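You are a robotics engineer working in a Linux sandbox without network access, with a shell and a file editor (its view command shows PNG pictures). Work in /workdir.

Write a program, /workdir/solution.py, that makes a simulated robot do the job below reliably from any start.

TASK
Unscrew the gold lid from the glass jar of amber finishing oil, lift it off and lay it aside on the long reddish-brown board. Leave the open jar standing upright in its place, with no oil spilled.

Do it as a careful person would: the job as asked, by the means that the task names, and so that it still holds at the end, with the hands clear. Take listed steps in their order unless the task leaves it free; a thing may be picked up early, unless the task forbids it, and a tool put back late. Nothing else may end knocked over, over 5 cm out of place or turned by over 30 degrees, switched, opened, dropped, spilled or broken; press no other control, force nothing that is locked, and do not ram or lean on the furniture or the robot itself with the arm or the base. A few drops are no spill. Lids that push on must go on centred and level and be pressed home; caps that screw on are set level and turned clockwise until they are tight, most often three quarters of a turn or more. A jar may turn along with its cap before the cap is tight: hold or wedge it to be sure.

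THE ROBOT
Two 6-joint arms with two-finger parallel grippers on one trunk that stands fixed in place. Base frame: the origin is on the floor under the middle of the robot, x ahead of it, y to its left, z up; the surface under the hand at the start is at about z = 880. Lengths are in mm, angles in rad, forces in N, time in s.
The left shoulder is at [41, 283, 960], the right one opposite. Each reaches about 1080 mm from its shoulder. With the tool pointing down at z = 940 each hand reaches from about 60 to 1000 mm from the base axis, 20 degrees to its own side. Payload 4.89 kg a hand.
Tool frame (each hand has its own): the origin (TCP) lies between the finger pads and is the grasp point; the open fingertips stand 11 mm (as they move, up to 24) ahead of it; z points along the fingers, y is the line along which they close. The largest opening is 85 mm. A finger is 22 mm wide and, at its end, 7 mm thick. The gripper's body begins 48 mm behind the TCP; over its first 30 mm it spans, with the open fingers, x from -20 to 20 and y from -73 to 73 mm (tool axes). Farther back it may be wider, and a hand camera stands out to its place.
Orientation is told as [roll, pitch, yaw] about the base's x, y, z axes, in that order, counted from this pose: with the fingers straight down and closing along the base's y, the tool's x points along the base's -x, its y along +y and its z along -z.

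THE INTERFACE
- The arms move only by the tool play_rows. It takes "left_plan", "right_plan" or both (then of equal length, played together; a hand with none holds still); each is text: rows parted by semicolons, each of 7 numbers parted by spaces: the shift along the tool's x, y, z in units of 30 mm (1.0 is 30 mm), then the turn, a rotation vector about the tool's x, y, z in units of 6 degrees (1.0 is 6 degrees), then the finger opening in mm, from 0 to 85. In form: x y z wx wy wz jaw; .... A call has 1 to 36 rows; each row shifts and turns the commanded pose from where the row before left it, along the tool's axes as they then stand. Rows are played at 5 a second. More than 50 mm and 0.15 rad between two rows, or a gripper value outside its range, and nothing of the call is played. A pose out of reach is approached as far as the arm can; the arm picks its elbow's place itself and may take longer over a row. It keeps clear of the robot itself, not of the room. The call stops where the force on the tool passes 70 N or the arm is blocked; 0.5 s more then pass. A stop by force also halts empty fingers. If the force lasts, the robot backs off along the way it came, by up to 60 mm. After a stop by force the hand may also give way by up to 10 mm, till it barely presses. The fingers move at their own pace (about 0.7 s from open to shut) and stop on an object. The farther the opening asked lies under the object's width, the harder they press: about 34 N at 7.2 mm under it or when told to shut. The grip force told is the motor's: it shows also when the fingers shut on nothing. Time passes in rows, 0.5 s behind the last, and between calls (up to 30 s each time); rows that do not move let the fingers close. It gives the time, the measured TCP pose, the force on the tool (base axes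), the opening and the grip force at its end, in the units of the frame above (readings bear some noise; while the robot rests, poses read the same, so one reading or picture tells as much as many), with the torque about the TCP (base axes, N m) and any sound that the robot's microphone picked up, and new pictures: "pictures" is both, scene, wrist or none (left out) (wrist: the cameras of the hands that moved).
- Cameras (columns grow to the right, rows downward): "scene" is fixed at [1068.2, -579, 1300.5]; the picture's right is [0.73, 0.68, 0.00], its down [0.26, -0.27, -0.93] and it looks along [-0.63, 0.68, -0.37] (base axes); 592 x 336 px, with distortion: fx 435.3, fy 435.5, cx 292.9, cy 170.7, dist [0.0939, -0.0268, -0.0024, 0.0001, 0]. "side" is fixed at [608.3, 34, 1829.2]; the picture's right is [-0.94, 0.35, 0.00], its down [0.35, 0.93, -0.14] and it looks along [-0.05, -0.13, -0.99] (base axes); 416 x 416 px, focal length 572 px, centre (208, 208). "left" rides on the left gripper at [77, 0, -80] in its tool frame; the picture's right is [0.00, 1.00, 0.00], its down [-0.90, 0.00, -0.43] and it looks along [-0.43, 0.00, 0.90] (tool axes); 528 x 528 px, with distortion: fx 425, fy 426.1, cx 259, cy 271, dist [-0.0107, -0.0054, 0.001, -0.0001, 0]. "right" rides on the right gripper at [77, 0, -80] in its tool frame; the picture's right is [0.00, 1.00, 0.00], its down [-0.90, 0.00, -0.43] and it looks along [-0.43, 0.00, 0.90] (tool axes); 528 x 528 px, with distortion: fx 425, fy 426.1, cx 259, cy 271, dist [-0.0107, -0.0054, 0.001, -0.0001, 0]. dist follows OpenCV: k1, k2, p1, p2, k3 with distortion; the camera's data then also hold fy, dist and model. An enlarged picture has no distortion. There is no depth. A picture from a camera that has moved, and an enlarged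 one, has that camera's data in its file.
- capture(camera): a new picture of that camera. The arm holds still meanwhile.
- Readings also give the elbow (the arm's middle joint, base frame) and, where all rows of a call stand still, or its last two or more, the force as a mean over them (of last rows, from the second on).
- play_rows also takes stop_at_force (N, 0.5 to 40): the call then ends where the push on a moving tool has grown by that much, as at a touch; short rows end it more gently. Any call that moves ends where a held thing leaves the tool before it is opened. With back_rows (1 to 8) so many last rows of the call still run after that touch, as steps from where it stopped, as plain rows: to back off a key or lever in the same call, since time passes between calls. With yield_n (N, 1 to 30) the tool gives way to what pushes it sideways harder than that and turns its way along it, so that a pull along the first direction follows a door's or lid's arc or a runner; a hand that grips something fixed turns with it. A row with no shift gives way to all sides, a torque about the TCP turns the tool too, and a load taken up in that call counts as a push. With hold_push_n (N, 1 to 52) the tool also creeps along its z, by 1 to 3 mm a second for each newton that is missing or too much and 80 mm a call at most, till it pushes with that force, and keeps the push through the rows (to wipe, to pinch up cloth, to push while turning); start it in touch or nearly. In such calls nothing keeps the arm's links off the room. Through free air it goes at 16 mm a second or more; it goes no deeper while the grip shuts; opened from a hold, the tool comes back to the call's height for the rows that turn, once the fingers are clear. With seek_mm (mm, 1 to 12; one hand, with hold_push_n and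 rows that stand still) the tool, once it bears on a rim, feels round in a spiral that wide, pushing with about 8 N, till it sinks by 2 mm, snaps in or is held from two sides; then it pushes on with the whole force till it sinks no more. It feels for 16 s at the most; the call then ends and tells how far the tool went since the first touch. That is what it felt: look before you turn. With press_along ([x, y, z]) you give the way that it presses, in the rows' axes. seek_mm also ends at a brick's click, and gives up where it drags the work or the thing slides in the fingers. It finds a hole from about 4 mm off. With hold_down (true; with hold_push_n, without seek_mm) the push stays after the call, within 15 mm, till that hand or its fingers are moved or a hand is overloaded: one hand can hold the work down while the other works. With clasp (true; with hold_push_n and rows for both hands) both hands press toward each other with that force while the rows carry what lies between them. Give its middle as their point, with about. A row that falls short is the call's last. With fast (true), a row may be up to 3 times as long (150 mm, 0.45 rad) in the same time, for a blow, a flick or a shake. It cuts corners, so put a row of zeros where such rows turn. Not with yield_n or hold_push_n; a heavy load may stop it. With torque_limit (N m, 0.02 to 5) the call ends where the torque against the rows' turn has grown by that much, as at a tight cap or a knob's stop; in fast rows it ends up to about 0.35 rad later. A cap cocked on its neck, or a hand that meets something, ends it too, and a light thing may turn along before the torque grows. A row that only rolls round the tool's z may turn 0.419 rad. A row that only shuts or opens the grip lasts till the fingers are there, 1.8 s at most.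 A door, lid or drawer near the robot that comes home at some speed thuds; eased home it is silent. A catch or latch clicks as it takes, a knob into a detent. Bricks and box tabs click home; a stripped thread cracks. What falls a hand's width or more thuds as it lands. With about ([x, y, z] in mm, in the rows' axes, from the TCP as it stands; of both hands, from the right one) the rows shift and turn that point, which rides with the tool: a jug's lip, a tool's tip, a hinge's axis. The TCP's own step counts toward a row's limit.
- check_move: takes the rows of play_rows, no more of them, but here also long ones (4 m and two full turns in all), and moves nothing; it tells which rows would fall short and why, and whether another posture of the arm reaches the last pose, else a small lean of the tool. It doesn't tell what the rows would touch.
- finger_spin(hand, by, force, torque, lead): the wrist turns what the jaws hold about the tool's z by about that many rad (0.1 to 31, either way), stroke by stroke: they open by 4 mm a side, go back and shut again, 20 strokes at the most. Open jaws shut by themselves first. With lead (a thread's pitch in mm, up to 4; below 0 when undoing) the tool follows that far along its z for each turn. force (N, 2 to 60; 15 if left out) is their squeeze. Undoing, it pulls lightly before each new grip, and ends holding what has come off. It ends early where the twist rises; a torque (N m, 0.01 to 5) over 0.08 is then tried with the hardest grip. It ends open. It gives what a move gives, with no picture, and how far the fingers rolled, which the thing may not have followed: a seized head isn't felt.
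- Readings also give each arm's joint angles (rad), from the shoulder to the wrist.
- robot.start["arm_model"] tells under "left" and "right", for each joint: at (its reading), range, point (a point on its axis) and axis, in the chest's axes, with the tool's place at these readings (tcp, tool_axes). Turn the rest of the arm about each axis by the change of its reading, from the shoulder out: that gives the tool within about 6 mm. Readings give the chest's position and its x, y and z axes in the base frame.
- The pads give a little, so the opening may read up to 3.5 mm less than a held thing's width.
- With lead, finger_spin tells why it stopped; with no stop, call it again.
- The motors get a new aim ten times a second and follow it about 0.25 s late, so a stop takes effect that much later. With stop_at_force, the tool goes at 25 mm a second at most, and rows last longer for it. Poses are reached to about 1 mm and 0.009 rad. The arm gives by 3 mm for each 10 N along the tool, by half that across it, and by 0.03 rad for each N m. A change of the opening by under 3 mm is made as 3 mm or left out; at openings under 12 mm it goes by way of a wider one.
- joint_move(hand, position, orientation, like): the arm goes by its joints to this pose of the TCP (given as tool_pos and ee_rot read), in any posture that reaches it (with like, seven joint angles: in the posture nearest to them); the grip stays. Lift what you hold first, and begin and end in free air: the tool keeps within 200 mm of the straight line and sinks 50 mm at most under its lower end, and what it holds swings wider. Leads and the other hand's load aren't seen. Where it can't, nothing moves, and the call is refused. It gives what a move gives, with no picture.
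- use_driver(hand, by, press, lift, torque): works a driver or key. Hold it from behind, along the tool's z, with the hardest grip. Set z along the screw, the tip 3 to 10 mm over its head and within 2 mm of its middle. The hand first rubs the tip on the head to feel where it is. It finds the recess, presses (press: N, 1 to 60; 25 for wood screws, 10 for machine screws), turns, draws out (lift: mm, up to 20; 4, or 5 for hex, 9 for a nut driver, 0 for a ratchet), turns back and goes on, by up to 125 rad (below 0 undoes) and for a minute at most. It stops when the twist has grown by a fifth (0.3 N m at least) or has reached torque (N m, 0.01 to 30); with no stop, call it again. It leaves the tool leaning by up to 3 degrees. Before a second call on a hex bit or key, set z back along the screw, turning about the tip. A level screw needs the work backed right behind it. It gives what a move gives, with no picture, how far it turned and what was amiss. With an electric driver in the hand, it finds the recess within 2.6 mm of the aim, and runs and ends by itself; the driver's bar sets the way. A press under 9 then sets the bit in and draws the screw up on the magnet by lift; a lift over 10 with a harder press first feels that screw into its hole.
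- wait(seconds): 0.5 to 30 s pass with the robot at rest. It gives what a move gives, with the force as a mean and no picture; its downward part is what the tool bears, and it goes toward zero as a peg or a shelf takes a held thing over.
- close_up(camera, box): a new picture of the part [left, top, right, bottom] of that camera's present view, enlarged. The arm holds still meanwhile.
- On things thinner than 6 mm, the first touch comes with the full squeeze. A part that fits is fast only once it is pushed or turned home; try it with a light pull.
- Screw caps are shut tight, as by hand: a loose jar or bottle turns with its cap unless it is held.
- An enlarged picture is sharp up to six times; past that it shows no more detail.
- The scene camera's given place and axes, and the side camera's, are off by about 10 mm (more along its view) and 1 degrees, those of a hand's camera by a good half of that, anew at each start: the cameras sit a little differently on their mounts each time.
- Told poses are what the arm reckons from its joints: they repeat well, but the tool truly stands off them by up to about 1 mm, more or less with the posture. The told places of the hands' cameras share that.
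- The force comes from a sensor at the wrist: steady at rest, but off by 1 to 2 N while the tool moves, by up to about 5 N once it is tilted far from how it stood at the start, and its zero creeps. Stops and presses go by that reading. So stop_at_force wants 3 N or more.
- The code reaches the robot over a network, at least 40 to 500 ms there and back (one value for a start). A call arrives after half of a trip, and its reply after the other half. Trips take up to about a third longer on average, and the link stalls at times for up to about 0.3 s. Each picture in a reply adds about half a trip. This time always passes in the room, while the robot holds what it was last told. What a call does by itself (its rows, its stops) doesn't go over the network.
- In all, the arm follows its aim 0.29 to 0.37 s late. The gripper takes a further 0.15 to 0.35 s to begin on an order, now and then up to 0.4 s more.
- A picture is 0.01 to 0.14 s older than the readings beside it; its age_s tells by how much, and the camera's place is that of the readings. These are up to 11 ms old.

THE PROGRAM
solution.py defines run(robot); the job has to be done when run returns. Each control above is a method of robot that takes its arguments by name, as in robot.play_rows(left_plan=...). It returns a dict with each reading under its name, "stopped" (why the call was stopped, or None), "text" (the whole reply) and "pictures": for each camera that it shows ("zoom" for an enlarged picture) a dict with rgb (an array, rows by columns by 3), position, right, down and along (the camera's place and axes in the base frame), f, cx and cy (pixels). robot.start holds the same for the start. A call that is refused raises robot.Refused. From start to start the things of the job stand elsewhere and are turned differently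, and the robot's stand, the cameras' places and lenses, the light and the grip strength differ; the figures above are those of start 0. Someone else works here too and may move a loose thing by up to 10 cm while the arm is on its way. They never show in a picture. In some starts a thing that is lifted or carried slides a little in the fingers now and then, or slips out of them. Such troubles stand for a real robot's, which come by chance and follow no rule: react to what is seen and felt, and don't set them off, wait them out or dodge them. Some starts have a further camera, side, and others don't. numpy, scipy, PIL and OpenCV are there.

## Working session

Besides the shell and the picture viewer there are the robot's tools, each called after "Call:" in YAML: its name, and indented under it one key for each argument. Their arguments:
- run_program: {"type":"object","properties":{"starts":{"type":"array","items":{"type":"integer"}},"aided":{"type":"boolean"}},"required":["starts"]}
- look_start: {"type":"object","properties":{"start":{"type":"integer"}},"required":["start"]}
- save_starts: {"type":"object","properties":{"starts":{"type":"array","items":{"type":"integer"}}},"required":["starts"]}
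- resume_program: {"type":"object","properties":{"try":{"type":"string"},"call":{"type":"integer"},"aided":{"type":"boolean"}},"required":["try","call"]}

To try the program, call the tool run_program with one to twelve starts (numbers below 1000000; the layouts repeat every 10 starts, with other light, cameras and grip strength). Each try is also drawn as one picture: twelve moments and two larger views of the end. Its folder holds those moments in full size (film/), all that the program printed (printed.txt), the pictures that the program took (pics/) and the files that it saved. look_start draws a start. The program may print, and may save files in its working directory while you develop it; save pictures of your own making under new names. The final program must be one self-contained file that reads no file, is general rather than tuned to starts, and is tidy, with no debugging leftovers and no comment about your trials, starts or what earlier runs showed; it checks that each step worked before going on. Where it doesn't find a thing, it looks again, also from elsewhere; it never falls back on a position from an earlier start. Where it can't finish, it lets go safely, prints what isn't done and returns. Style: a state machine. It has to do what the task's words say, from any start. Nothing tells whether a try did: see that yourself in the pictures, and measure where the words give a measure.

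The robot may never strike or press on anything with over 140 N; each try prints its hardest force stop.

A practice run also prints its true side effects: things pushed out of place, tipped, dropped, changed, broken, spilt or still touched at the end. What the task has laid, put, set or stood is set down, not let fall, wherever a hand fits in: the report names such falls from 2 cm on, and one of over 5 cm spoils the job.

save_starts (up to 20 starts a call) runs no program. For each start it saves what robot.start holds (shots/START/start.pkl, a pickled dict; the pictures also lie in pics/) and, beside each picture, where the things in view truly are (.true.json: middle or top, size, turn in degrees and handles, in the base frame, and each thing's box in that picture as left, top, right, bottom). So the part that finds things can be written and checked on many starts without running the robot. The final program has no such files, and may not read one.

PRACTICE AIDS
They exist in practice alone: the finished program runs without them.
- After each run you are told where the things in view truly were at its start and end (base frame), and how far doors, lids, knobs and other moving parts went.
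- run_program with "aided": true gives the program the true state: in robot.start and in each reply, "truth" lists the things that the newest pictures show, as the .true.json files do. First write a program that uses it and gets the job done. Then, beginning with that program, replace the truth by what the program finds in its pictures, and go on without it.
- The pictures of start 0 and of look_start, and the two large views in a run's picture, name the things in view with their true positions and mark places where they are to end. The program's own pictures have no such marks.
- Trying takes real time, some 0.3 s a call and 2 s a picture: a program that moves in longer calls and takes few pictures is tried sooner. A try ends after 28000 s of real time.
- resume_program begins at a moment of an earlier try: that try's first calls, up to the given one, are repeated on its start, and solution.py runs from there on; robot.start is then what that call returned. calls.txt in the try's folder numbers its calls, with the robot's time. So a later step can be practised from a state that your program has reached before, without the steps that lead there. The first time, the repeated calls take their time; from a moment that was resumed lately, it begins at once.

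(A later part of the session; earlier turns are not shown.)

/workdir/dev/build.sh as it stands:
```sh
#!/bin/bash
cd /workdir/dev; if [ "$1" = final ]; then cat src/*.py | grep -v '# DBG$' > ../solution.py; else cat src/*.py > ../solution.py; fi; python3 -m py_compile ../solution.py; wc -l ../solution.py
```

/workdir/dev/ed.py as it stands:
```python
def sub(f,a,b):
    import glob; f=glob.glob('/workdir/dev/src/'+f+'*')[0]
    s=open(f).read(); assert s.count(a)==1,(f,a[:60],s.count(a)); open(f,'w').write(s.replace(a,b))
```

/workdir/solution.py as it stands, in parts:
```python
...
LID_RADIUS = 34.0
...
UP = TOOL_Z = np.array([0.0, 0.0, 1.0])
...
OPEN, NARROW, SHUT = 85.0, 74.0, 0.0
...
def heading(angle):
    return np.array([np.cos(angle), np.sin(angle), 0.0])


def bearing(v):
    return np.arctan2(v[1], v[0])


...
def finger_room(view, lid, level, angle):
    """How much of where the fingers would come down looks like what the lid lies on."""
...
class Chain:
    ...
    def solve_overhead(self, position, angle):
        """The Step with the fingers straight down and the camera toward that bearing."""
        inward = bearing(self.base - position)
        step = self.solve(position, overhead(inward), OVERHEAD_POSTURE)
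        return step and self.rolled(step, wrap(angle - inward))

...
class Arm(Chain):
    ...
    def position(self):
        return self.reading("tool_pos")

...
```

```bash
cd /workdir/dev; python3 - <<'EOF'
from ed import sub
sub('00','OPEN, NARROW, SHUT = 85.0, 74.0, 0.0\n','OPEN, SHUT = 85.0, 0.0\n')
sub('50','''        arm.jaw = NARROW if self.tried_grips else OPEN
''','')
sub('50','arm.position[2] + 0.47 * (arm.jaw - 2 * LID_RADIUS))','arm.position[2] + 8)')
EOF
./build.sh final; cd ..; grep -n "DBG\|open(\|pickle\|truth" solution.py; awk 'length>110' solution.py; python3 -m pyflakes solution.py 2>&1 | head; sed -n '/def unscrew/,$p' solution.py
```

```text
1294 ../solution.py
            steps = [arm.solve_overhead(self.board.centre + 300 * UP + back * heading(inward), inward + offset)
                    key=lambda a: finger_room(view, self.lid, self.lid_level, a) - 0.03 * abs(a - facing) - 2 * grips[a][2, 2]
python3.13: No module named pyflakes
    def unscrew(self):
        """Turn the lid anticlockwise, a stroke at a time, till a light pull takes it up."""
        turner, _, _, first, last = self.plan
        stroke = last - first
        # A lid that has been free once may sit cocked; forcing it would drag the jar round.
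        gently = {"torque_limit": 0.4} if self.lifts else {}
        for turned in np.arange(0, MOST_TURN, stroke):
            self.grip_lid(self.lid + THREAD_LEAD * min(turned, 2 * np.pi) * UP)
            turner.play([(-THREAD_LEAD * stroke / 10 * TOOL_Z, -stroke / 10 * TOOL_Z)] * 10, **gently)
            if self.lid_gives():
                print(f"  the lid is free after {np.degrees(turned + stroke):.0f} degrees")
                return self.lift_lid
            turner.set_jaw(OPEN)
        raise Trouble("the lid does not come free")

    def lift_lid(self):
        """Lift the lid straight off, unless the thread is felt to hold it still."""
        turner = self.plan.turner
        self.lifts += 1
        stopped = turner.slide(at_height(turner.position, CARRY_Z), pace=3, stop_at_force=6)
        if not turner.holding:
            print("  the lid has left the fingers")
            return self.retake_lid
        if stopped:
            print("  the thread still holds the lid")
            turner.slide(self.seated, pace=3)
            turner.set_jaw(OPEN)
            self.lid = self.seated - GRIP_ABOVE * UP
            return self.unscrew
        self.unscrewed = True
        return self.release_jar

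    def retake_lid(self):
        """With the jar still held, see whether the lid is back on it, and take it again."""
        turner = self.plan.turner
        turner.set_jaw(OPEN)
        self.rise(turner, CARRY_Z + 10)
        self.travel(turner, turner.lookout(self.room.jar, self.plan.first))
        view, seen = self.sight_on_jar(turner)
        if seen is None:
            self.unscrewed = True
            return self.release_jar
        self.grip_lid(view.level_with(seen, max(seen[2] - 2, LID_Z + 2)))
        return self.lift_lid

    def release_jar(self):
        """Let go of the open jar, and see from the side that it stands as it did."""
        holder = self.plan.holder
        self.withdraw_holder()
        now = jar_profile(holder.look(), self.room.jar, margin=10)
        likeness = cv2.matchTemplate(now, self.jar_before, cv2.TM_CCOEFF_NORMED).max()
        self.jar_stands = likeness > 0.6
        self.rise(holder, WAIT_Z)
        return self.carry_lid

    def carry_lid(self):
        """Bring the lid over the board, and see exactly where the board's middle line is."""
        arm = self.carrier
        self.need_lid()
        self.travel(arm, plan_laying(arm, self.room, self.board))
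        self.need_lid()
        piece = find_board(self.look_past_lid())
        if piece is None or apart(piece.centre, self.room.jar) < 115:
            print("  the board is not where it was seen")
            return self.seek_board
        self.lid = piece.centre + LID_HEIGHT * UP
        return self.set_down

    def seek_board(self):
        """Look for the board from higher up and from several sides, lid in hand."""
        arm = self.carrier
        inward = bearing(arm.base - self.board.centre)
        for offset in (0.0, 1.2, -1.2, 2.4, -2.4):
            steps = [arm.solve_overhead(self.board.centre + 300 * UP + back * heading(inward), inward + offset)
                     for back in (0, 60, 120)]
            steps = [step for step in steps if step and self.room.slack(arm.balls(step.joints)) > 0]
            if steps:
                self.travel(arm, steps[0])
                self.need_lid()
                board = find_board(self.look_past_lid(), 170)
                if board:
                    self.board = board
                    return self.carry_lid
        raise Trouble("the board is not to be seen")

    def set_down(self):
        """Lower the lid till the board bears it, and let go."""
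        arm = self.carrier
        angle = bearing(arm.rotation[:, 0])
        resting = self.lid + GRIP_ABOVE * UP
        self.travel(arm, arm.solve_overhead(resting + 30 * UP, angle))
        arm.place(resting + 28 * UP, overhead(angle), within=1.0)
        self.need_lid()
        touched = arm.slide(resting - 10 * UP, overhead(angle), pace=1.5, stop_at_force=4)
        self.need_lid()
        if not touched:
            raise Trouble("no board was felt under the lid")
        arm.set_jaw(OPEN)
        self.was_set_down = True
        self.rise(arm, resting[2] + 60)
        return self.check_lid

    def check_lid(self):
        """See whether the lid lies flat on the board; one that fell is laid anew in any case."""
        arm = self.carrier
        side = bearing(self.board.axis) + (0 if self.was_set_down else len(self.misses) * np.pi / 2)
        for _ in range(3):
            self.travel(arm, plan_lookout(arm, self.room, self.lid, side))
            view = arm.look()
            disc = fit_loose_lid(view, self.lid)
            if disc is None:
                print("  the lid is not where it was expected")
                self.misses.append(self.lid)
                return self.find_lid
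            off_centre = np.linalg.norm(disc.centre - self.lid)
            self.lid, self.lid_level = disc.centre, disc.level
            if off_centre < 20:
                break
        if not self.was_set_down:
            return self.pick_lid
        piece = find_board(view, lid=self.lid)
        if piece and disc.level:
            offset = self.lid - LID_HEIGHT * UP - piece.centre
            aside = abs(offset @ np.cross(UP, piece.axis))
            if aside < 6 and abs(offset[2]) < 8 and abs(offset @ piece.axis) < piece.length / 2:
                print(f"  the lid lies on the board, {aside:.0f} mm from its middle line")
                self.laid = True
                return None
        self.was_set_down = False
        raise Trouble("the lid does not lie well on the board")

    def find_lid(self):
        """Search the bench, and the jar's mouth, for the loose lid."""
        for target, views in self.overviews():
            self.board = best_board(views) or self.board
            discs = [disc for disc in lid_candidates(views, at_height(target, BOARD_Z + 5), 0.36)
                     if apart(disc.centre, self.room.jar) > 45]
            discs += [disc for disc in lid_candidates(views, at_height(target, LID_Z + 5), 0.55)
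                      if apart(disc.centre, self.room.jar) < 45]
            disc = self.likeliest(discs)
            if disc:
                print(f"  lid near {disc.centre.round()}")
                self.lid = disc.centre
                return self.check_lid
        raise Trouble("the lid is not to be seen")

    def pick_lid(self):
        """Take the loose lid up by its rim, with the fingers where there is room for them."""
        arm = self.carrier
        view, grip, facing = arm.look(), self.lid + GRIP_ABOVE * UP, bearing(arm.rotation[:, 0])
        on_jar = grip[2] >= LID_Z - 10
        grips = {angle: picking_rotation(arm, self.room, grip, angle)
                 for angle in facing + np.radians(np.arange(-180, 180, 15))}
        angle = max((angle for angle in grips if grips[angle] is not None), default=None,
                    key=lambda a: finger_room(view, self.lid, self.lid_level, a) - 0.03 * abs(a - facing) - 2 * grips[a][2, 2]
                    - 0.5 * sum(abs(np.sin(a - tried)) < 0.4 for tried in self.tried_grips))
        if angle is None:
            raise Trouble("the hand cannot get at the lid")
        self.tried_grips.append(angle)
        rotation, above = grips[angle], at_height(grip, max(CARRY_Z, grip[2] + 50))
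        self.travel(arm, arm.solve_overhead(above, angle))
        arm.place(above, rotation)
        arm.place(grip + 35 * UP, rotation, within=1.0)
        # Feel for what the lid lies on, and leave room: the fingertips advance as they close.
        if not on_jar and arm.slide(grip - 13 * UP, rotation, pace=1.5, stop_at_force=4):
            grip = at_height(grip, arm.position[2] + 8)
        if grip[2] > self.lid[2] + 15:
            raise Trouble("the fingers came down on something beside the lid")
        arm.place(grip, rotation, pace=4, within=1.0, **({"stop_at_force": 4} if on_jar else {}))
        arm.set_jaw(SHUT)
        self.need_lid()
        self.tried_grips.clear()
        self.was_set_down = False
        self.rise(arm, above[2])
        return self.carry_lid

    def regroup(self):
        """After a setback, get the hands clear and go on from what is done so far."""
        self.free_hands()
        if not self.unscrewed:
            return self.survey
        return self.seek_board if self.carrying else self.find_lid

    def finish(self):
        """Set down what is still held, take the hands away and say how things stand."""
        try:
            if self.carrying:
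                arm = self.carrier
                if arm.slide(at_height(arm.position, BENCH_Z + 10), pace=2, stop_at_force=4):
                    arm.set_jaw(OPEN)
            self.free_hands()
        except Trouble as trouble:
            print(f"Not done: the hands may not be clear ({trouble}).")
        if not self.unscrewed:
            print("Not done: the lid is not off the jar, and so not on the board.")
        elif not self.laid:
            print("Not done: the lid is off the jar, but was not seen lying on the board.")
        elif not self.jar_stands:
            print("The lid is on the board, but the jar was not seen standing as before.")
        else:
            print("Done: the lid lies on the board and the open jar stands in its place.")


def run(robot):
    Job(robot).run()
```

```bash
cd /workdir && cat dev/build.sh && wc -l dev/src/* && cat dev/src/50_job.py
```

```text
#!/bin/bash
cd /workdir/dev; if [ "$1" = final ]; then cat src/*.py | grep -v '# DBG$' > ../solution.py; else cat src/*.py > ../solution.py; fi; python3 -m py_compile ../solution.py; wc -l ../solution.py
   48 dev/src/00_head.py
   63 dev/src/10_geom.py
  317 dev/src/20_see.py
  232 dev/src/30_arm.py
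  158 dev/src/40_plan.py
  488 dev/src/50_job.py
    5 dev/src/90_dbg.py
 1311 total


# ----------------------------------------------------------------- the job

class Job:
    """A state machine: each state does one step, checks it and returns the next state."""

    def __init__(self, robot):
        self.link = Link(robot)
        self.arms = [Arm(self.link, "right"), Arm(self.link, "left")]
        self.room = Room()
        self.board = None
        self.plan = None
        self.lid = None             # middle of the lid's top, as last seen or felt
        self.lid_level = True       # whether it then lay flat
        self.carrier = None         # the hand that handles the lid
        self.seated = None          # where that hand last gripped the lid on the jar
        self.unloaded = 0.0         # and its upward force reading just before
        self.misses = []            # places that looked like the lid and were not
        self.tried_grips = []       # turns of the hand at which the loose lid was missed
        self.jar_before = None      # how the jar looked from the side before it was held
        self.unscrewed = self.jar_stands = self.was_set_down = self.laid = False
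        self.lifts = self.setbacks = 0
        middle = np.mean([arm.position for arm in self.arms], axis=0)
        self.focus = np.array([620.0, 0.7 * middle[1], BENCH_Z])

    def run(self):
        state = self.survey
        for _ in range(90):
            print(f"[{self.link.readings['time_s']:6.1f} s] {state.__name__}")
            try:
                state = state()
            except Trouble as trouble:
                print(f"  setback: {trouble}")
                self.setbacks += 1
                state = self.regroup if self.setbacks < 6 else None
            if state is None:
                break
        self.finish()

    # ---- moving about

    def other(self, arm):
        return self.arms[1] if arm is self.arms[0] else self.arms[0]

    def open_route(self, arm, goal):
        """Steps to the goal that keep clear of the room, by way of a rise if need be."""
        start = arm.now
        least = min(0.0, self.room.slack(arm.balls(start.joints)) - 3)
        for rise in (0, 60, 150):
            via = arm.solve(start.position + rise * UP, start.rotation, start.joints) if rise else start
            first = via and (arm.route(start, via) if rise else [])
            second = via and arm.route(via, goal)
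            if first is not None and second and self.room.slack(arm.sweep(first + second)) > least:
                return [leg for leg in (first, second) if leg]
        return None

    def travel(self, arm, goal):
        """Take an arm through free air; the other arm makes way if it has to."""
        if goal is None:
            raise Trouble(f"the {arm.name} hand cannot reach where it has to go")
        if np.abs(goal.joints - arm.now.joints).max() < 0.012:
            return
        legs = self.open_route(arm, goal)
        if legs is None:
            raise Trouble(f"the {arm.name} hand has no clear way")
        needed = arm.sweep(sum(legs, []))
        other = self.other(arm)
        standing = other.balls(other.now.joints)
        if gap(needed, standing) < min(ROBOT_MARGIN, gap(arm.balls(arm.now.joints), standing) - 3):
            self.make_way(other, needed)
        for leg in legs:
            arm.run_route(leg)

    def make_way(self, arm, needed):
        if arm.holding:
            raise Trouble(f"the {arm.name} arm is in the way")
        standing = self.other(arm).balls(self.other(arm).now.joints)
        least = min(ROBOT_MARGIN, gap(arm.balls(arm.now.joints), standing) - 3)
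        for goal in ways_aside(arm):
            if gap(arm.balls(goal.joints), needed) < ROBOT_MARGIN + 25:
                continue
            legs = self.open_route(arm, goal)
            if legs and gap(arm.sweep(sum(legs, [])), standing) > least:
                for leg in legs:
                    arm.run_route(leg)
                return
        raise Trouble(f"the {arm.name} arm cannot make way")

    def overviews(self):
        """Pairs of views from above: of the middle of the work, then of its surroundings."""
        for shift in ((0, 0), (60, -220), (60, 180), (-170, 0), (200, 0)):
            target = self.focus + at_height(shift, 0)
            for arm, side in zip(self.arms, (-1, 1)):
                self.travel(arm, survey_step(arm, target + [0, 50 * side, 0], self.focus[1] + 190 * side))
            views = [arm.look() for arm in self.arms]
            for arm, view in zip(self.arms, views):
                arm.wood = view.wood
            yield at_height(target, BENCH_Z), views

    def rise(self, arm, z):
        if arm.position[2] < z - 5:
            arm.place(at_height(arm.position, z))

    def withdraw_holder(self):
        """Open the holding hand and back it off the way it came."""
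        holder = self.plan.holder
        holder.set_jaw(OPEN)
        if holder.reading("width") < OPEN - 5:
            raise Trouble("the holding hand does not open")
        forward = heading(bearing(holder.rotation[:, 2]))
        back = STAND_OFF - (self.room.jar - holder.position) @ forward
        if back > 5:
            holder.place(holder.position - back * forward, pace=15)

    def free_hands(self):
        """Take away from the jar and the bench whichever hand is not carrying the lid."""
        if self.plan is None:
            return
        if not self.carrying:
            self.carrier.set_jaw(OPEN)
        self.rise(self.carrier, CARRY_Z)
        if self.plan.holder.position[2] < WAIT_Z - 10:
            self.withdraw_holder()
            self.rise(self.plan.holder, WAIT_Z)

    # ---- looking and feeling

    def sight_on_jar(self, arm):
        """A view, and the lid at the jar's height round the jar's last place (or None)."""
        for _ in range(2):
            view = arm.look()
            disc = fit_lid(view, self.room.jar, 130, scales=(0.92, 1.08))
            if disc and abs(disc.centre[2] - LID_Z) < 25:
                return view, disc.centre
        return view, None

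    def lid_on_jar(self, arm):
        view, seen = self.sight_on_jar(arm)
        return None if seen is None else view.level_with(seen, LID_Z)

    def likeliest(self, discs):
        """The best of these discs, leaving out weak ones that two closer looks have ruled out."""
        return max((disc for disc in discs
                    if disc.share > 0.7 or sum(apart(disc.centre, miss) < 20 for miss in self.misses) < 2),
                   key=lambda disc: disc.share, default=None)

    def look_past_lid(self):
        """The part of the carrying hand's view that the lid does not hide."""
        arm = self.carrier
        view = arm.look()
        edge = arm.position + arm.rotation @ [LID_RADIUS + 3, 0, GRIP_ABOVE + LID_HEIGHT + 6]
        d = fit_lid(view, arm.position - GRIP_ABOVE * UP, 25, (0.8, 1.1)); print("  DBG inhand", d and ((arm.rotation.T @ (d.centre - arm.position)).round(1), d.share), arm.reading("width"))  # DBG
        view.tone = view.tone[:int(view.project(edge)[1])]
        return view

    def grip_lid(self, lid):
        """Close the turning hand on the lid of the held jar, coming down on it by feel."""
        turner, holder = self.plan[:2]
        rotation, guard = overhead(self.plan.first), {}
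        self.seated = lid + GRIP_ABOVE * UP
        if turner.position[2] > self.seated[2] + 10:
            turner.place(lid + 40 * UP, rotation, within=1.0)
            guard = {"stop_at_force": 8}
        turner.place(self.seated, rotation, pace=5, within=0.9, **guard)
        turner.rest()
        self.unloaded = turner.reading("wrist_force")[2]
        turner.set_jaw(SHUT)
        if not (turner.holding and holder.holding):
            raise Trouble("the lid or the jar is not in the fingers")

    def lid_gives(self):
        """Pull lightly on the lid; if the thread holds it, ease off again."""
        turner, still = self.plan.turner, np.zeros(3)
        height = turner.position[2]
        turner.play([(-PULL / 3 * TOOL_Z, still)] * 3 + [(still, still)] * 3)
        pull, rise = self.unloaded - turner.reading("wrist_force")[2], turner.position[2] - height
        print("pull %.1f rise %.1f" % (pull, rise))  # DBG
        if rise - ARM_GIVE * pull > 0.4 * PULL:
            return True
        turner.play([(PULL / 3 * TOOL_Z, still)] * 3)
        return False

    @property
    def carrying(self):
        return self.unscrewed and self.carrier.holding

    def need_lid(self):
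        if not self.carrying:
            raise Trouble("the lid has left the fingers")

    # ---- states

    def survey(self):
        """Find the jar, the board and the wall."""
        jar = board = None
        for target, views in self.overviews():
            self.room.wall = find_wall(views) or self.room.wall
            board = best_board(views) or board
            jar = self.likeliest(lid_candidates(views, at_height(target, LID_Z), 0.45)) or jar
            if jar and board:
                self.room.jar, self.board = jar.centre, board
                print(f"  jar near {jar.centre[:2].round()}, board near {board.centre[:2].round()}")
                print("  DBG survey", jar.share, board.length, self.room.wall)  # DBG
                return self.take_places
        raise Trouble("the jar is not to be seen" if jar is None else "the board is not to be seen")

    def take_places(self):
        """Share out the work, and bring the holding hand to wait beside the jar."""
        plan = plan_work(self.arms, self.room, self.board, self.plan)
        if plan is None:
            raise Trouble("both hands cannot get at the jar where it stands")
        self.plan, self.carrier = plan, plan.turner
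        print(f"  the {plan.holder.name} hand holds, the {plan.turner.name} hand turns")
        self.travel(plan.holder, holding_steps(plan.holder, self.room.jar, plan.approach)[-1])
        return self.measure_jar

    def measure_jar(self):
        """Look at the lid from above; the first time, from three sides to true up the camera."""
        turner, first = self.plan.turner, self.plan.first
        goal = turner.lookout(self.room.jar, first)
        turns = [0.0]
        if goal and turner.camera_error is None:
            inward = wrap(bearing(turner.base - self.room.jar) - first)
            turns = np.sign(inward) * np.array([2.8, 1.4, 0.0])
        sightings = []
        for angle in turns:
            self.travel(turner, turner.lookout(self.room.jar, first + angle))
            view, seen = self.sight_on_jar(turner)
            if seen is None:
                print("  the lid is not where it was seen")
                self.misses.append(self.room.jar)
                return self.survey
            if apart(seen, self.room.jar) > 35:
                return self.jar_moved(seen)
            sightings.append((view, seen, turner.rotation))
        if turner.camera_error is not None:
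            self.room.jar = view.level_with(seen, LID_Z)
        elif agreed := true_up(sightings):
            self.room.jar, turner.camera_error = agreed
        else:
            return self.jar_moved(seen)
        print(f"  jar at {self.room.jar[:2].round(1)}")
        return self.hold_jar

    def jar_moved(self, seen):
        print(f"  the jar now stands at {seen[:2].round()}")
        self.room.jar = at_height(seen, LID_Z)
        return self.take_places

    def hold_jar(self):
        """Come in from the side, watching the jar from above, and close on its glass."""
        turner, holder, angle = self.plan[:3]
        steps = holding_steps(holder, self.room.jar, angle)
        if steps is None:
            return self.take_places
        self.travel(holder, steps[-1])
        for back in (STAND_OFF, 95, 55, 0):
            holder.place(beside(self.room.jar, angle, back, HOLD_Z), sideways(angle),
                         pace=15, within=1.2 if back < 60 else 4.0)
            seen = self.lid_on_jar(turner)
            if seen is None or apart(seen, self.room.jar) > 4:
                self.free_hands()
                return self.survey if seen is None else self.jar_moved(seen)
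            if back == STAND_OFF:
                self.jar_before = jar_profile(holder.look(), self.room.jar)
        holder.set_jaw(SHUT)
        if not holder.holding:
            raise Trouble("the fingers did not close on the jar")
        seen = self.lid_on_jar(turner)
        if seen is None or apart(seen, holder.position) > 10:
            raise Trouble("the jar is not square between the fingers")
        print("  DBG held", seen.round(1), holder.position, holder.reading("width"), holder.reading("grasp_force"))  # DBG
        self.room.jar = self.lid = at_height(seen, LID_Z)
        return self.unscrew

    def unscrew(self):
        """Turn the lid anticlockwise, a stroke at a time, till a light pull takes it up."""
        turner, _, _, first, last = self.plan
        stroke = last - first
        # A lid that has been free once may sit cocked; forcing it would drag the jar round.
        gently = {"torque_limit": 0.4} if self.lifts else {}
        for turned in np.arange(0, MOST_TURN, stroke):
            self.grip_lid(self.lid + THREAD_LEAD * min(turned, 2 * np.pi) * UP)
            turner.play([(-THREAD_LEAD * stroke / 10 * TOOL_Z, -stroke / 10 * TOOL_Z)] * 10, **gently)
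            print("  DBG stroke", turner.position, turner.reading("wrist_force"), turner.reading("moment"), turner.reading("width"), turner.reading("grasp_force"), end=" ")  # DBG
            if self.lid_gives():
                print(f"  the lid is free after {np.degrees(turned + stroke):.0f} degrees")
                return self.lift_lid
            turner.set_jaw(OPEN)
        raise Trouble("the lid does not come free")

    def lift_lid(self):
        """Lift the lid straight off, unless the thread is felt to hold it still."""
        turner = self.plan.turner
        self.lifts += 1
        stopped = turner.slide(at_height(turner.position, CARRY_Z), pace=3, stop_at_force=6)
        if not turner.holding:
            print("  the lid has left the fingers")
            return self.retake_lid
        if stopped:
            print("  the thread still holds the lid")
            turner.slide(self.seated, pace=3)
            turner.set_jaw(OPEN)
            self.lid = self.seated - GRIP_ABOVE * UP
            return self.unscrew
        self.unscrewed = True
        return self.release_jar

    def retake_lid(self):
        """With the jar still held, see whether the lid is back on it, and take it again."""
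        turner = self.plan.turner
        turner.set_jaw(OPEN)
        self.rise(turner, CARRY_Z + 10)
        self.travel(turner, turner.lookout(self.room.jar, self.plan.first))
        view, seen = self.sight_on_jar(turner)
        if seen is None:
            self.unscrewed = True
            return self.release_jar
        self.grip_lid(view.level_with(seen, max(seen[2] - 2, LID_Z + 2)))
        return self.lift_lid

    def release_jar(self):
        """Let go of the open jar, and see from the side that it stands as it did."""
        holder = self.plan.holder
        self.withdraw_holder()
        now = jar_profile(holder.look(), self.room.jar, margin=10)
        likeness = cv2.matchTemplate(now, self.jar_before, cv2.TM_CCOEFF_NORMED).max()
        print("  DBG likeness", likeness)  # DBG
        self.jar_stands = likeness > 0.6
        self.rise(holder, WAIT_Z)
        return self.carry_lid

    def carry_lid(self):
        """Bring the lid over the board, and see exactly where the board's middle line is."""
        arm = self.carrier
        self.need_lid()
        self.travel(arm, plan_laying(arm, self.room, self.board))
        self.need_lid()
        piece = find_board(self.look_past_lid())
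        print("  DBG piece", piece)  # DBG
        if piece is None or apart(piece.centre, self.room.jar) < 115:
            print("  the board is not where it was seen")
            return self.seek_board
        self.lid = piece.centre + LID_HEIGHT * UP
        return self.set_down

    def seek_board(self):
        """Look for the board from higher up and from several sides, lid in hand."""
        arm = self.carrier
        inward = bearing(arm.base - self.board.centre)
        for offset in (0.0, 1.2, -1.2, 2.4, -2.4):
            steps = [arm.solve_overhead(self.board.centre + 300 * UP + back * heading(inward), inward + offset)
                     for back in (0, 60, 120)]
            steps = [step for step in steps if step and self.room.slack(arm.balls(step.joints)) > 0]
            if steps:
                self.travel(arm, steps[0])
                self.need_lid()
                board = find_board(self.look_past_lid(), 170)
                if board:
                    self.board = board
                    return self.carry_lid
        raise Trouble("the board is not to be seen")

    def set_down(self):
        """Lower the lid till the board bears it, and let go."""
        arm = self.carrier
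        angle = bearing(arm.rotation[:, 0])
        resting = self.lid + GRIP_ABOVE * UP
        self.travel(arm, arm.solve_overhead(resting + 30 * UP, angle))
        arm.place(resting + 28 * UP, overhead(angle), within=1.0)
        self.need_lid()
        touched = arm.slide(resting - 10 * UP, overhead(angle), pace=1.5, stop_at_force=4)
        print("  DBG touch", bool(touched), arm.position, arm.reading("wrist_force"))  # DBG
        self.need_lid()
        if not touched:
            raise Trouble("no board was felt under the lid")
        arm.set_jaw(OPEN)
        self.was_set_down = True
        self.rise(arm, resting[2] + 60)
        return self.check_lid

    def check_lid(self):
        """See whether the lid lies flat on the board; one that fell is laid anew in any case."""
        arm = self.carrier
        side = bearing(self.board.axis) + (0 if self.was_set_down else len(self.misses) * np.pi / 2)
        for _ in range(3):
            self.travel(arm, plan_lookout(arm, self.room, self.lid, side))
            view = arm.look()
            disc = fit_loose_lid(view, self.lid)
            if disc is None:
                print("  the lid is not where it was expected")
                self.misses.append(self.lid)
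                return self.find_lid
            off_centre = np.linalg.norm(disc.centre - self.lid)
            self.lid, self.lid_level = disc.centre, disc.level
            if off_centre < 20:
                break
        print("  DBG check", disc)  # DBG
        if not self.was_set_down:
            return self.pick_lid
        piece = find_board(view, lid=self.lid)
        print("  DBG cpiece", piece)  # DBG
        if piece and disc.level:
            offset = self.lid - LID_HEIGHT * UP - piece.centre
            aside = abs(offset @ np.cross(UP, piece.axis))
            if aside < 6 and abs(offset[2]) < 8 and abs(offset @ piece.axis) < piece.length / 2:
                print(f"  the lid lies on the board, {aside:.0f} mm from its middle line")
                self.laid = True
                return None
        self.was_set_down = False
        raise Trouble("the lid does not lie well on the board")

    def find_lid(self):
        """Search the bench, and the jar's mouth, for the loose lid."""
        for target, views in self.overviews():
            self.board = best_board(views) or self.board
            discs = [disc for disc in lid_candidates(views, at_height(target, BOARD_Z + 5), 0.36)
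                     if apart(disc.centre, self.room.jar) > 45]
            discs += [disc for disc in lid_candidates(views, at_height(target, LID_Z + 5), 0.55)
                      if apart(disc.centre, self.room.jar) < 45]
            disc = self.likeliest(discs)
            if disc:
                print(f"  lid near {disc.centre.round()}")
                self.lid = disc.centre
                return self.check_lid
        raise Trouble("the lid is not to be seen")

    def pick_lid(self):
        """Take the loose lid up by its rim, with the fingers where there is room for them."""
        arm = self.carrier
        view, grip, facing = arm.look(), self.lid + GRIP_ABOVE * UP, bearing(arm.rotation[:, 0])
        on_jar = grip[2] >= LID_Z - 10
        grips = {angle: picking_rotation(arm, self.room, grip, angle)
                 for angle in facing + np.radians(np.arange(-180, 180, 15))}
        angle = max((angle for angle in grips if grips[angle] is not None), default=None,
                    key=lambda a: finger_room(view, self.lid, self.lid_level, a) - 0.03 * abs(a - facing) - 2 * grips[a][2, 2]
                    - 0.5 * sum(abs(np.sin(a - tried)) < 0.4 for tried in self.tried_grips))
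        if angle is None:
            raise Trouble("the hand cannot get at the lid")
        self.tried_grips.append(angle)
        rotation, above = grips[angle], at_height(grip, max(CARRY_Z, grip[2] + 50))
        self.travel(arm, arm.solve_overhead(above, angle))
        arm.place(above, rotation)
        arm.place(grip + 35 * UP, rotation, within=1.0)
        # Feel for what the lid lies on, and leave room: the fingertips advance as they close.
        if not on_jar and arm.slide(grip - 13 * UP, rotation, pace=1.5, stop_at_force=4):
            grip = at_height(grip, arm.position[2] + 8)
        print("  DBG pick", self.lid, grip, np.degrees(angle), np.arccos(-rotation[2, 2]))  # DBG
        if grip[2] > self.lid[2] + 15:
            raise Trouble("the fingers came down on something beside the lid")
        arm.place(grip, rotation, pace=4, within=1.0, **({"stop_at_force": 4} if on_jar else {}))
        arm.set_jaw(SHUT)
        self.need_lid()
        self.tried_grips.clear()
        self.was_set_down = False
        self.rise(arm, above[2])
        return self.carry_lid

    def regroup(self):
        """After a setback, get the hands clear and go on from what is done so far."""
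        self.free_hands()
        if not self.unscrewed:
            return self.survey
        return self.seek_board if self.carrying else self.find_lid

    def finish(self):
        """Set down what is still held, take the hands away and say how things stand."""
        try:
            if self.carrying:
                arm = self.carrier
                if arm.slide(at_height(arm.position, BENCH_Z + 10), pace=2, stop_at_force=4):
                    arm.set_jaw(OPEN)
            self.free_hands()
        except Trouble as trouble:
            print(f"Not done: the hands may not be clear ({trouble}).")
        if not self.unscrewed:
            print("Not done: the lid is not off the jar, and so not on the board.")
        elif not self.laid:
            print("Not done: the lid is off the jar, but was not seen lying on the board.")
        elif not self.jar_stands:
            print("The lid is on the board, but the jar was not seen standing as before.")
        else:
            print("Done: the lid lies on the board and the open jar stands in its place.")


def run(robot):
    Job(robot).run()
```

```bash
cd /workdir && cat dev/ed.py && cat > /tmp/e.py <<'EOF'
import sys; sys.path.insert(0,'/workdir/dev')
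from ed import sub
sub('50', '''            steps = [arm.solve_overhead(self.board.centre + 300 * UP + back * heading(inward), inward + offset)
                     for back in (0, 60, 120)]
''', '''            steps = [arm.solve_overhead(high + back * heading(inward), inward + offset)
                     for back in (0, 60, 120)]
''')
sub('50', '''        inward = bearing(arm.base - self.board.centre)
''', '''        high, inward = self.board.centre + 300 * UP, bearing(arm.base - self.board.centre)
''')
sub('50', '''        angle = max((angle for angle in grips if grips[angle] is not None), default=None,
                    key=lambda a: finger_room(view, self.lid, self.lid_level, a) - 0.03 * abs(a - facing) - 2 * grips[a][2, 2]
                    - 0.5 * sum(abs(np.sin(a - tried)) < 0.4 for tried in self.tried_grips))
''', '''
        def merit(angle):
            room = finger_room(view, self.lid, self.lid_level, angle)
            upright = -grips[angle][2, 2]
            failures = sum(abs(np.sin(angle - tried)) < 0.4 for tried in self.tried_grips)
            return room + 2 * upright - 0.03 * abs(angle - facing) - 0.5 * failures

        angle = max((angle for angle in grips if grips[angle] is not None), key=merit, default=None)
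''')
sub('50', '''        self.tried_grips.clear()
        self.was_set_down = False
''', '''        self.tried_grips.clear()
''')
EOF
python3 /tmp/e.py && dev/build.sh final && awk 'length>110 {print FILENAME": "FNR": "length}' solution.py; sed -n 1,420p solution.py
```

```text
def sub(f,a,b):
    import glob; f=glob.glob('/workdir/dev/src/'+f+'*')[0]
    s=open(f).read(); assert s.count(a)==1,(f,a[:60],s.count(a)); open(f,'w').write(s.replace(a,b))
1298 ../solution.py
"""Unscrew the gold lid from the oil jar and lay it on the reddish-brown board.

One hand holds the jar from the side, where it stands. The other undoes the
lid from above, stroke by stroke, lifts it off and sets it down by feel. The
jar, the board and the wall are found with the hand cameras, and which hand
does what follows from where they are. Lengths are in mm, angles in rad.
"""
from collections import namedtuple

import cv2
import numpy as np
from scipy import ndimage
from scipy.spatial.distance import cdist
from scipy.spatial.transform import Rotation

# The things of the job.
BENCH_Z = 880.0
CLUTTER_Z = BENCH_Z + 32        # boards, blocks and the dish stay below this
LID_Z = BENCH_Z + 113           # top of the lid on the shut jar
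LID_RADIUS = 34.0
RIM_RADIUS = 33.5               # of the bevelled rim that shows in pictures
LID_HEIGHT = 14.0
BOARD_Z = BENCH_Z + 19
BOARD_LENGTH = 360.0
BOARD_WIDTH = 80.0

UP = TOOL_Z = np.array([0.0, 0.0, 1.0])
LEVEL = np.eye(3)
TOOL_DOWN = np.diag([-1.0, 1.0, -1.0])

# How the hands take them.
OPEN, SHUT = 85.0, 0.0
HOLD_Z = BENCH_Z + 68           # where the jar is held
HOLD_TILT = 0.26                # keeps the holding hand's underside over the clutter
STAND_OFF = 140.0               # the holding hand comes down this far from the jar
WAIT_Z = LID_Z + 50             # and waits at this height till then
GRIP_ABOVE = 5.0                # TCP over the lid's top, so the pads cover its skirt
LOOK_ABOVE = 127.0              # TCP over whatever is measured
CARRY_Z = LID_Z + 33            # TCP, with the lid clear over the jar's mouth
PULL = 4.5                      # the lift that tries whether the lid is free
ARM_GIVE = 0.3                  # mm for each N along the tool
THREAD_LEAD = 3.2 / (2 * np.pi)
HALF_STROKE = np.radians(35)    # more would bring the fingers to the other hand's camera
MOST_TURN = 6 * np.pi


class Trouble(Exception):
    """A step did not go as it should."""


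# ---------------------------------------------------------------- geometry

def unit(v):
    return np.asarray(v, float) / np.linalg.norm(v)


def heading(angle):
    return np.array([np.cos(angle), np.sin(angle), 0.0])


def bearing(v):
    return np.arctan2(v[1], v[0])


def wrap(angle):
    return (angle + np.pi) % (2 * np.pi) - np.pi


def at_height(point, z):
    return np.array([point[0], point[1], z], float)


def apart(a, b):
    """Distance between two points, seen from above."""
    return np.hypot(a[0] - b[0], a[1] - b[1])


def turn(axis, angle):
    x, y, z = axis
    k = np.array([[0, -z, y], [z, 0, -x], [-y, x, 0]])
    return np.eye(3) + np.sin(angle) * k + (1 - np.cos(angle)) * k @ k


def rotvec(matrix):
    return Rotation.from_matrix(matrix).as_rotvec()


def overhead(angle):
    """Fingers straight down, with the camera standing out toward that bearing."""
    return turn(UP, angle - np.pi) @ TOOL_DOWN


def sideways(angle):
    """Fingers nearly level along that bearing, with the camera on top."""
    z = heading(angle) * np.cos(HOLD_TILT) - UP * np.sin(HOLD_TILT)
    x = heading(angle) * np.sin(HOLD_TILT) + UP * np.cos(HOLD_TILT)
    return np.column_stack([x, np.cross(z, x), z])


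def beside(jar, angle, back, z):
    """The holding hand's place, that far back from the jar along its way in."""
    return at_height(jar, z) - back * heading(angle)


def string_of_balls(a, b, radius, count):
    return np.column_stack([np.linspace(a, b, count), np.full(count, radius)])


def gap(balls, others):
    """The least distance between two sets of balls (x, y, z, radius)."""
    return (cdist(balls[:, :3], others[:, :3]) - balls[:, 3:] - others[:, 3]).min()


# ------------------------------------------------------------------ seeing

Wall = namedtuple("Wall", "normal offset")
Board = namedtuple("Board", "centre axis length")
Disc = namedtuple("Disc", "centre share level", defaults=[True])


class View:
    """A hand camera's picture, as brightness, redness and blueness.

    The tones are logarithms, and the two colours are counted from the bench's
    wood, which takes out the exposure and the camera's colour cast.
    """

    def __init__(self, picture, shift=0.0, wood=None):
        self.origin = np.asarray(picture["position"], float) + shift
        self.axes = np.array([picture[k] for k in ("right", "down", "along")], float)
        self.focal = np.array([picture["f"], picture.get("fy", picture["f"])], float)
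        self.middle = np.array([picture["cx"], picture["cy"]], float)
        self.dist = np.asarray(picture.get("dist", np.zeros(5)), float)
        red, green, blue = np.log(picture["rgb"].astype(np.float32) + 8).transpose(2, 0, 1)
        tone = np.dstack([green, red - green, blue - green])
        self.wood = self.wood_tone(tone) if wood is None else wood
        self.tone = tone - self.wood

    @staticmethod
    def wood_tone(tone):
        """The usual colour of the warm pixels in the middle of the picture."""
        rows, cols = tone.shape[:2]
        part = cv2.blur(tone, (5, 5))[rows // 8:rows * 5 // 8, cols // 5:cols * 4 // 5]
        warmth = part[..., 1] - part[..., 2]
        wood = np.median(part[warmth > np.percentile(warmth, 75) - 0.25], axis=0)
        return wood * np.float32([0, 1, 1])

    def project(self, points):
        local = (points - self.origin) @ self.axes.T
        depth = np.maximum(local[..., 2], 1e-3)
        x, y = local[..., 0] / depth, local[..., 1] / depth
        k1, k2, p1, p2, k3 = self.dist
        r2 = np.minimum(x * x + y * y, 2.0)
        radial = 1 + r2 * (k1 + r2 * (k2 + r2 * k3))
        bent = np.stack([x * radial + 2 * p1 * x * y + p2 * (r2 + 2 * x * x),
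                         y * radial + 2 * p2 * x * y + p1 * (r2 + 2 * y * y)], -1)
        return np.where((r2 < 2.0)[..., None], bent * self.focal + self.middle, -99.0)

    def rays(self, pixels):
        """Directions through these pixels, in the camera's axes."""
        flat = ((pixels - self.middle) / self.focal).reshape(-1, 1, 2)
        straight = cv2.undistortPoints(flat, np.eye(3), self.dist).reshape(-1, 2)
        return np.column_stack([straight, np.ones(len(straight))])

    def cast(self, pixels, z):
        """Where these pixels lie on the level plane at height z."""
        rays = self.rays(pixels) @ self.axes
        return self.origin + rays * (z - self.origin[2]) / np.minimum(rays[:, 2:], -0.05)

    def level_with(self, point, z):
        """The point at height z on the line of sight to this point."""
        return self.origin + (point - self.origin) * (z - self.origin[2]) / (point[2] - self.origin[2])

    def sample(self, points):
        """The tones at a grid of points, and which of them are in the picture."""
        pixels = self.project(points).astype(np.float32)
        limit = np.array(self.tone.shape[1::-1]) - 2
        inside = ((pixels >= 1) & (pixels <= limit)).all(-1)
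        tones = cv2.remap(self.tone, pixels, None, cv2.INTER_LINEAR,
                          borderMode=cv2.BORDER_REPLICATE)
        return tones, inside


def plane_grid(centre, half, step, plane=LEVEL):
    ticks = np.arange(-int(half / step), int(half / step) + 1) * step
    x, y = np.meshgrid(ticks, ticks)
    return centre + np.dstack([x, y, np.zeros_like(x)]) @ plane.T


EDGE_WEIGHTS = np.float32([1.0, 3.0, 2.5])
BARE_RING = 0.4     # the most that a circle with no gold can score, such as the jar's mouth


def is_gold(tones):
    red, blue = tones[..., 1], tones[..., 2]
    return (red + blue < -0.05) & (red < 0.045) & (blue > -0.27) & (blue < 0.1)


def lid_scores(view, grid, step, radii):
    """For each radius, how much each grid point looks like the lid's middle.

    The lid shows as a gold disc, or as a gold ring when it lies upside down.
    """
    tones, inside = view.sample(grid)
    smooth = cv2.GaussianBlur(tones, (0, 0), 1.0)
    gy, gx = np.gradient(smooth * EDGE_WEIGHTS, axis=(0, 1))
    weight = inside / ((gx * gx + gy * gy).sum(-1) + 0.025 ** 2)
    straight, slanted = (gx * gx - gy * gy).sum(-1) * weight, (2 * gx * gy).sum(-1) * weight
    gold = (is_gold(cv2.GaussianBlur(tones, (0, 0), 1.6 / step)) & inside).astype(np.float32)
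    scores = []
    for radius in np.asarray(radii) / step:
        y, x = np.mgrid[(slice(-int(radius) - 3, int(radius) + 4),) * 2]
        ring = np.exp(-0.5 * (np.hypot(x, y) - radius) ** 2)
        ring = ring / ring.sum() * np.exp(2j * np.arctan2(y, x))
        face, band = np.hypot(x, y) < 0.85 * radius, np.abs(np.hypot(x, y) / radius - 0.92) < 0.04
        rim = (cv2.filter2D(straight, -1, ring.real, borderType=cv2.BORDER_CONSTANT)
               + cv2.filter2D(slanted, -1, ring.imag, borderType=cv2.BORDER_CONSTANT))
        colour = np.maximum(*(cv2.filter2D(gold, -1, part / part.sum(), borderType=cv2.BORDER_CONSTANT)
                              for part in (face, band)))
        scores.append(rim * (BARE_RING + (1 - BARE_RING) * colour))
    return np.array(scores)


def lid_candidates(views, centre, least=0.3):
    """Places on centre's level that look like the lid in these views, best first."""
    step = 1.5
    grid = plane_grid(centre, 520, step)
    radii = RIM_RADIUS * np.array([0.98, 1.02])
    maps = np.array([lid_scores(view, grid, step, radii).max(0) for view in views])
    near = np.array([ndimage.maximum_filter(m, 25) for m in maps])
    total = 0.6 * maps.max(0) + 0.4 * near.mean(0)
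    peaks = np.argwhere((total == ndimage.maximum_filter(total, 41)) & (total > least))
    found = [Disc(grid[i, j], float(total[i, j])) for i, j in peaks]
    return sorted(found, key=lambda disc: -disc.share)[:3]


def fit_lid(view, guess, reach, scales, plane=LEVEL):
    """Measure the middle of the lid's top near guess; its size gives its height.

    Returns a Disc with the share of the rim that was seen, or None.
    """
    step = 0.8
    grid = plane_grid(guess, reach + RIM_RADIUS * scales[1] + 5, step, plane)
    radii = np.arange(RIM_RADIUS * scales[0], RIM_RADIUS * scales[1], step)
    scores = lid_scores(view, grid, step, radii)
    k, i, j = np.unravel_index(scores.argmax(), scores.shape)
    if scores[k, i, j] < BARE_RING + 0.03:
        return None
    centre, radius = grid[i, j], radii[k]
    spokes = np.array([heading(a) for a in np.linspace(0, 2 * np.pi, 120, endpoint=False)])
    design = np.column_stack([spokes[:, :2], np.ones(len(spokes))])
    spokes = spokes @ plane.T
    for band in (3.0, 2.0):
        ticks = np.arange(-band - 2, band + 2.01, 0.1)
        tones, inside = view.sample(centre + spokes[:, None] * (radius + ticks)[:, None])
        slope = ndimage.gaussian_filter(tones * EDGE_WEIGHTS, (0.7, 5, 0), order=(0, 1, 0))
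        slope = np.linalg.norm(slope, axis=-1) * (np.abs(ticks) <= band) / 0.1
        miss = ticks[slope.argmax(1)]
        seen = inside.all(1) & (slope.max(1) > 0.04)
        change = np.zeros(3)
        for _ in range(8):
            weight = seen / np.hypot(1, (miss - design @ change) / 0.6)
            change = np.linalg.lstsq(design * weight[:, None], miss * weight, rcond=None)[0]
        centre, radius = centre + plane @ at_height(change, 0), radius + change[2]
    share = np.mean(seen & (np.abs(miss - design @ change) < 1.2))
    if share < 0.5:
        return None
    return Disc(view.origin + (centre - view.origin) * RIM_RADIUS / radius, share, plane is LEVEL)


def fit_loose_lid(view, guess):
    """Measure a lid that may lie at any height over the bench, or lean on something."""
    scales = (0.86, 1.12)
    disc = fit_lid(view, guess, 110, scales)
    if disc is None or disc.share < 0.88:
        near = view.level_with(disc.centre, guess[2]) if disc else guess
        leaning = [fit_lid(view, near, 35, scales, turn(heading(angle), tilt))
                   for tilt in (0.3, 0.55) for angle in np.radians(np.arange(0, 360, 30))]
        disc = max(filter(None, [disc, *leaning]), key=lambda d: d.share + 0.1 * d.level, default=None)
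    if disc is None:
        return None
    lowest = BENCH_Z + LID_HEIGHT + (0 if disc.level else 6)
    return disc._replace(centre=view.level_with(disc.centre, max(disc.centre[2], lowest)))


def true_up(sightings):
    """The jar's place and the camera's error, from the lid seen at several turns of the hand.

    Each sighting (view, lid, tool rotation) is off by the same error in tool
    axes. Returns None if the sightings do not agree.
    """
    level = np.mean([lid[2] for _, lid, _ in sightings])
    system = np.vstack([np.hstack([-np.eye(3, 2), tool]) for _, _, tool in sightings])
    wanted = np.concatenate([LID_Z * UP - view.level_with(lid, level) for view, lid, _ in sightings])
    answer = np.linalg.lstsq(system, wanted, rcond=None)[0]
    if np.abs(system @ answer - wanted).max() > 1.5:
        return None
    return at_height(answer, LID_Z), answer[2:]


def find_board(view, least_length=72, lid=None):
    """The middle line of as much of the reddish-brown board's top as shows, or None.

    A lid that lies on the board is taken as part of it, so as not to cut it in two.
    """
    step = 1.5
    grid = plane_grid(view.cast(view.middle[None], BOARD_Z)[0], 560, step)
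    tones, inside = view.sample(grid)
    tones = cv2.GaussianBlur(tones, (0, 0), 1.0)
    red = inside & (tones[..., 1] > 0.14) & (tones[..., 1] + 0.7 * tones[..., 2] > 0.07)
    if lid is not None:
        red |= np.linalg.norm(grid - view.level_with(lid - LID_HEIGHT / 2 * UP, BOARD_Z), axis=-1) < 42
    red = ndimage.binary_opening(ndimage.binary_fill_holes(red), iterations=3)
    labels, count = ndimage.label(red)
    areas = np.bincount(labels.ravel())[1:]
    for label in np.argsort(-areas)[:min(count, 3)] + 1:
        points = grid[labels == label]
        _, (a, b), angle = cv2.minAreaRect(points[:, :2].astype(np.float32))
        if max(a, b) < least_length or not 60 < min(a, b) < 115:
            continue
        axis = heading(np.radians(angle + (0 if a > b else 90)))
        board = board_line(view, points, axis)
        if board is not None and least_length <= board.length < BOARD_LENGTH + 50:
            return board
    return None


def best_board(views):
    """The board from the first of these views that shows about all of it, else most."""
    boards = [board for board in (find_board(view, 200) for view in views) if board]
    return max(boards, key=lambda board: min(board.length, BOARD_LENGTH - 15), default=None)


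def board_line(view, points, axis):
    """Fit the board's middle line to the slices where both long edges show."""
    across = np.cross(UP, axis)
    along, side = (points - view.origin) @ axis, (points - view.origin) @ across
    # A side face that is turned to the camera shows too, down to the bench.
    foot = (view.origin[2] - BENCH_Z) / (view.origin[2] - BOARD_Z)

    def top_span(values):
        return max(values.min(), values.min() * foot), min(values.max(), values.max() * foot)

    slices = []
    for start in np.arange(along.min(), along.max(), 6.0):
        part = side[(along >= start) & (along < start + 6)]
        low, high = top_span(part) if len(part) else (0, 0)
        if abs(high - low - BOARD_WIDTH) < 9:
            slices.append((start + 3, (low + high) / 2, high - low))
    if len(slices) < 8:
        return None
    slices = np.array(slices)
    slices = slices[np.abs(slices[:, 2] - np.median(slices[:, 2])) <= max(2.5, slices[:, 2].std())]
    slope, offset = np.polyfit(slices[:, 0], slices[:, 1], 1)
    first, last = top_span(along)
    half_way = (first + last) / 2
    centre = view.origin + axis * half_way + across * (offset + slope * half_way)
    return Board(at_height(centre, BOARD_Z), unit(axis + slope * across), last - first)


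def jar_profile(view, jar, margin=0):
    """The tones on an upright plane through the jar's glass, facing the camera."""
    across = np.cross(UP, heading(bearing(jar - view.origin)))
    side, up = np.meshgrid(np.arange(-44.0 - margin, 45 + margin), np.arange(-10.0 - margin, 80 + margin))
    tones, _ = view.sample(at_height(jar, BENCH_Z) + side[..., None] * across + up[..., None] * UP)
    return cv2.GaussianBlur(tones * EDGE_WEIGHTS, (0, 0), 1.5)


def finger_room(view, lid, level, angle):
    """How much of where the fingers would come down looks like what the lid lies on."""
    along, out = np.meshgrid(np.arange(-14.0, 15, 2), np.r_[-58.0:-45:2, 46:59:2])
    spots = along[..., None] * heading(angle) + out[..., None] * heading(angle + np.pi / 2)
    tones, inside = view.sample(np.vstack([lid + spots + up * UP for up in (-LID_HEIGHT, 8)]))
    free = (np.abs(tones[..., 1]) < 0.07) & (np.abs(tones[..., 2]) < 0.1)
    if level and lid[2] - LID_HEIGHT > BOARD_Z - 7:
        free = np.where(tones[..., 1] > 0.14, 1.0, 0.6 * free)
    return np.mean(np.where(inside, free, 0.5))


def is_wood(tones):
    return tones[..., 2] - tones[..., 1] < 0.17


def find_wall(views):
    """The wall behind the bench, or None; if its foot does not show, the bench's back edge."""
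    edges = [edge for edge in map(back_edge, views) if edge]
    if not edges:
        return None
    gaps = [behind for _, behind in edges if behind is not None] or [0.0]
    return Wall(unit(sum(line.normal for line, _ in edges)),
                np.mean([line.offset for line, _ in edges]) + np.mean(gaps))


def back_edge(view):
    """The longest line with wood before it and none beyond, or None.

    Returns it with how far behind it the floor ends (None if that is not seen).
    """
    wood = cv2.medianBlur(is_wood(cv2.GaussianBlur(view.tone, (0, 0), 1.5)).astype(np.uint8), 7) > 0
    border = wood & ~ndimage.binary_erosion(wood, border_value=1)
    pixels = np.argwhere(border)[:, ::-1].astype(float)
    if len(pixels) < 100:
        return None
    edge, floor = view.cast(pixels, BENCH_Z), view.cast(pixels, 0.0)
    area = view.cast(np.argwhere(wood[::6, ::6])[:, ::-1] * 6.0, BENCH_Z)
    line, most = None, 150
    for angle in np.radians(np.arange(-135, 135, 0.5)):
        normal = heading(angle)
        offset, votes = commonest(edge @ normal, 8.0)
        if votes > most and np.mean(area @ normal > offset + 15) < 0.03:
            line, most = Wall(normal, offset), votes
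    if line is None:
        return None
    beyond, inside = view.sample(floor[:, None] + np.arange(50, 900, 50)[:, None] * line.normal)
    bare = (is_wood(beyond) & inside).sum(1) < 2
    gaps = floor @ line.normal - line.offset
    gaps = gaps[bare & (np.abs(edge @ line.normal - line.offset) > 12) & (gaps > 0) & (gaps < 120)]
    behind, seen = commonest(gaps, 14.0) if len(gaps) else (0.0, 0)
    return line, behind if seen > 25 else None
```

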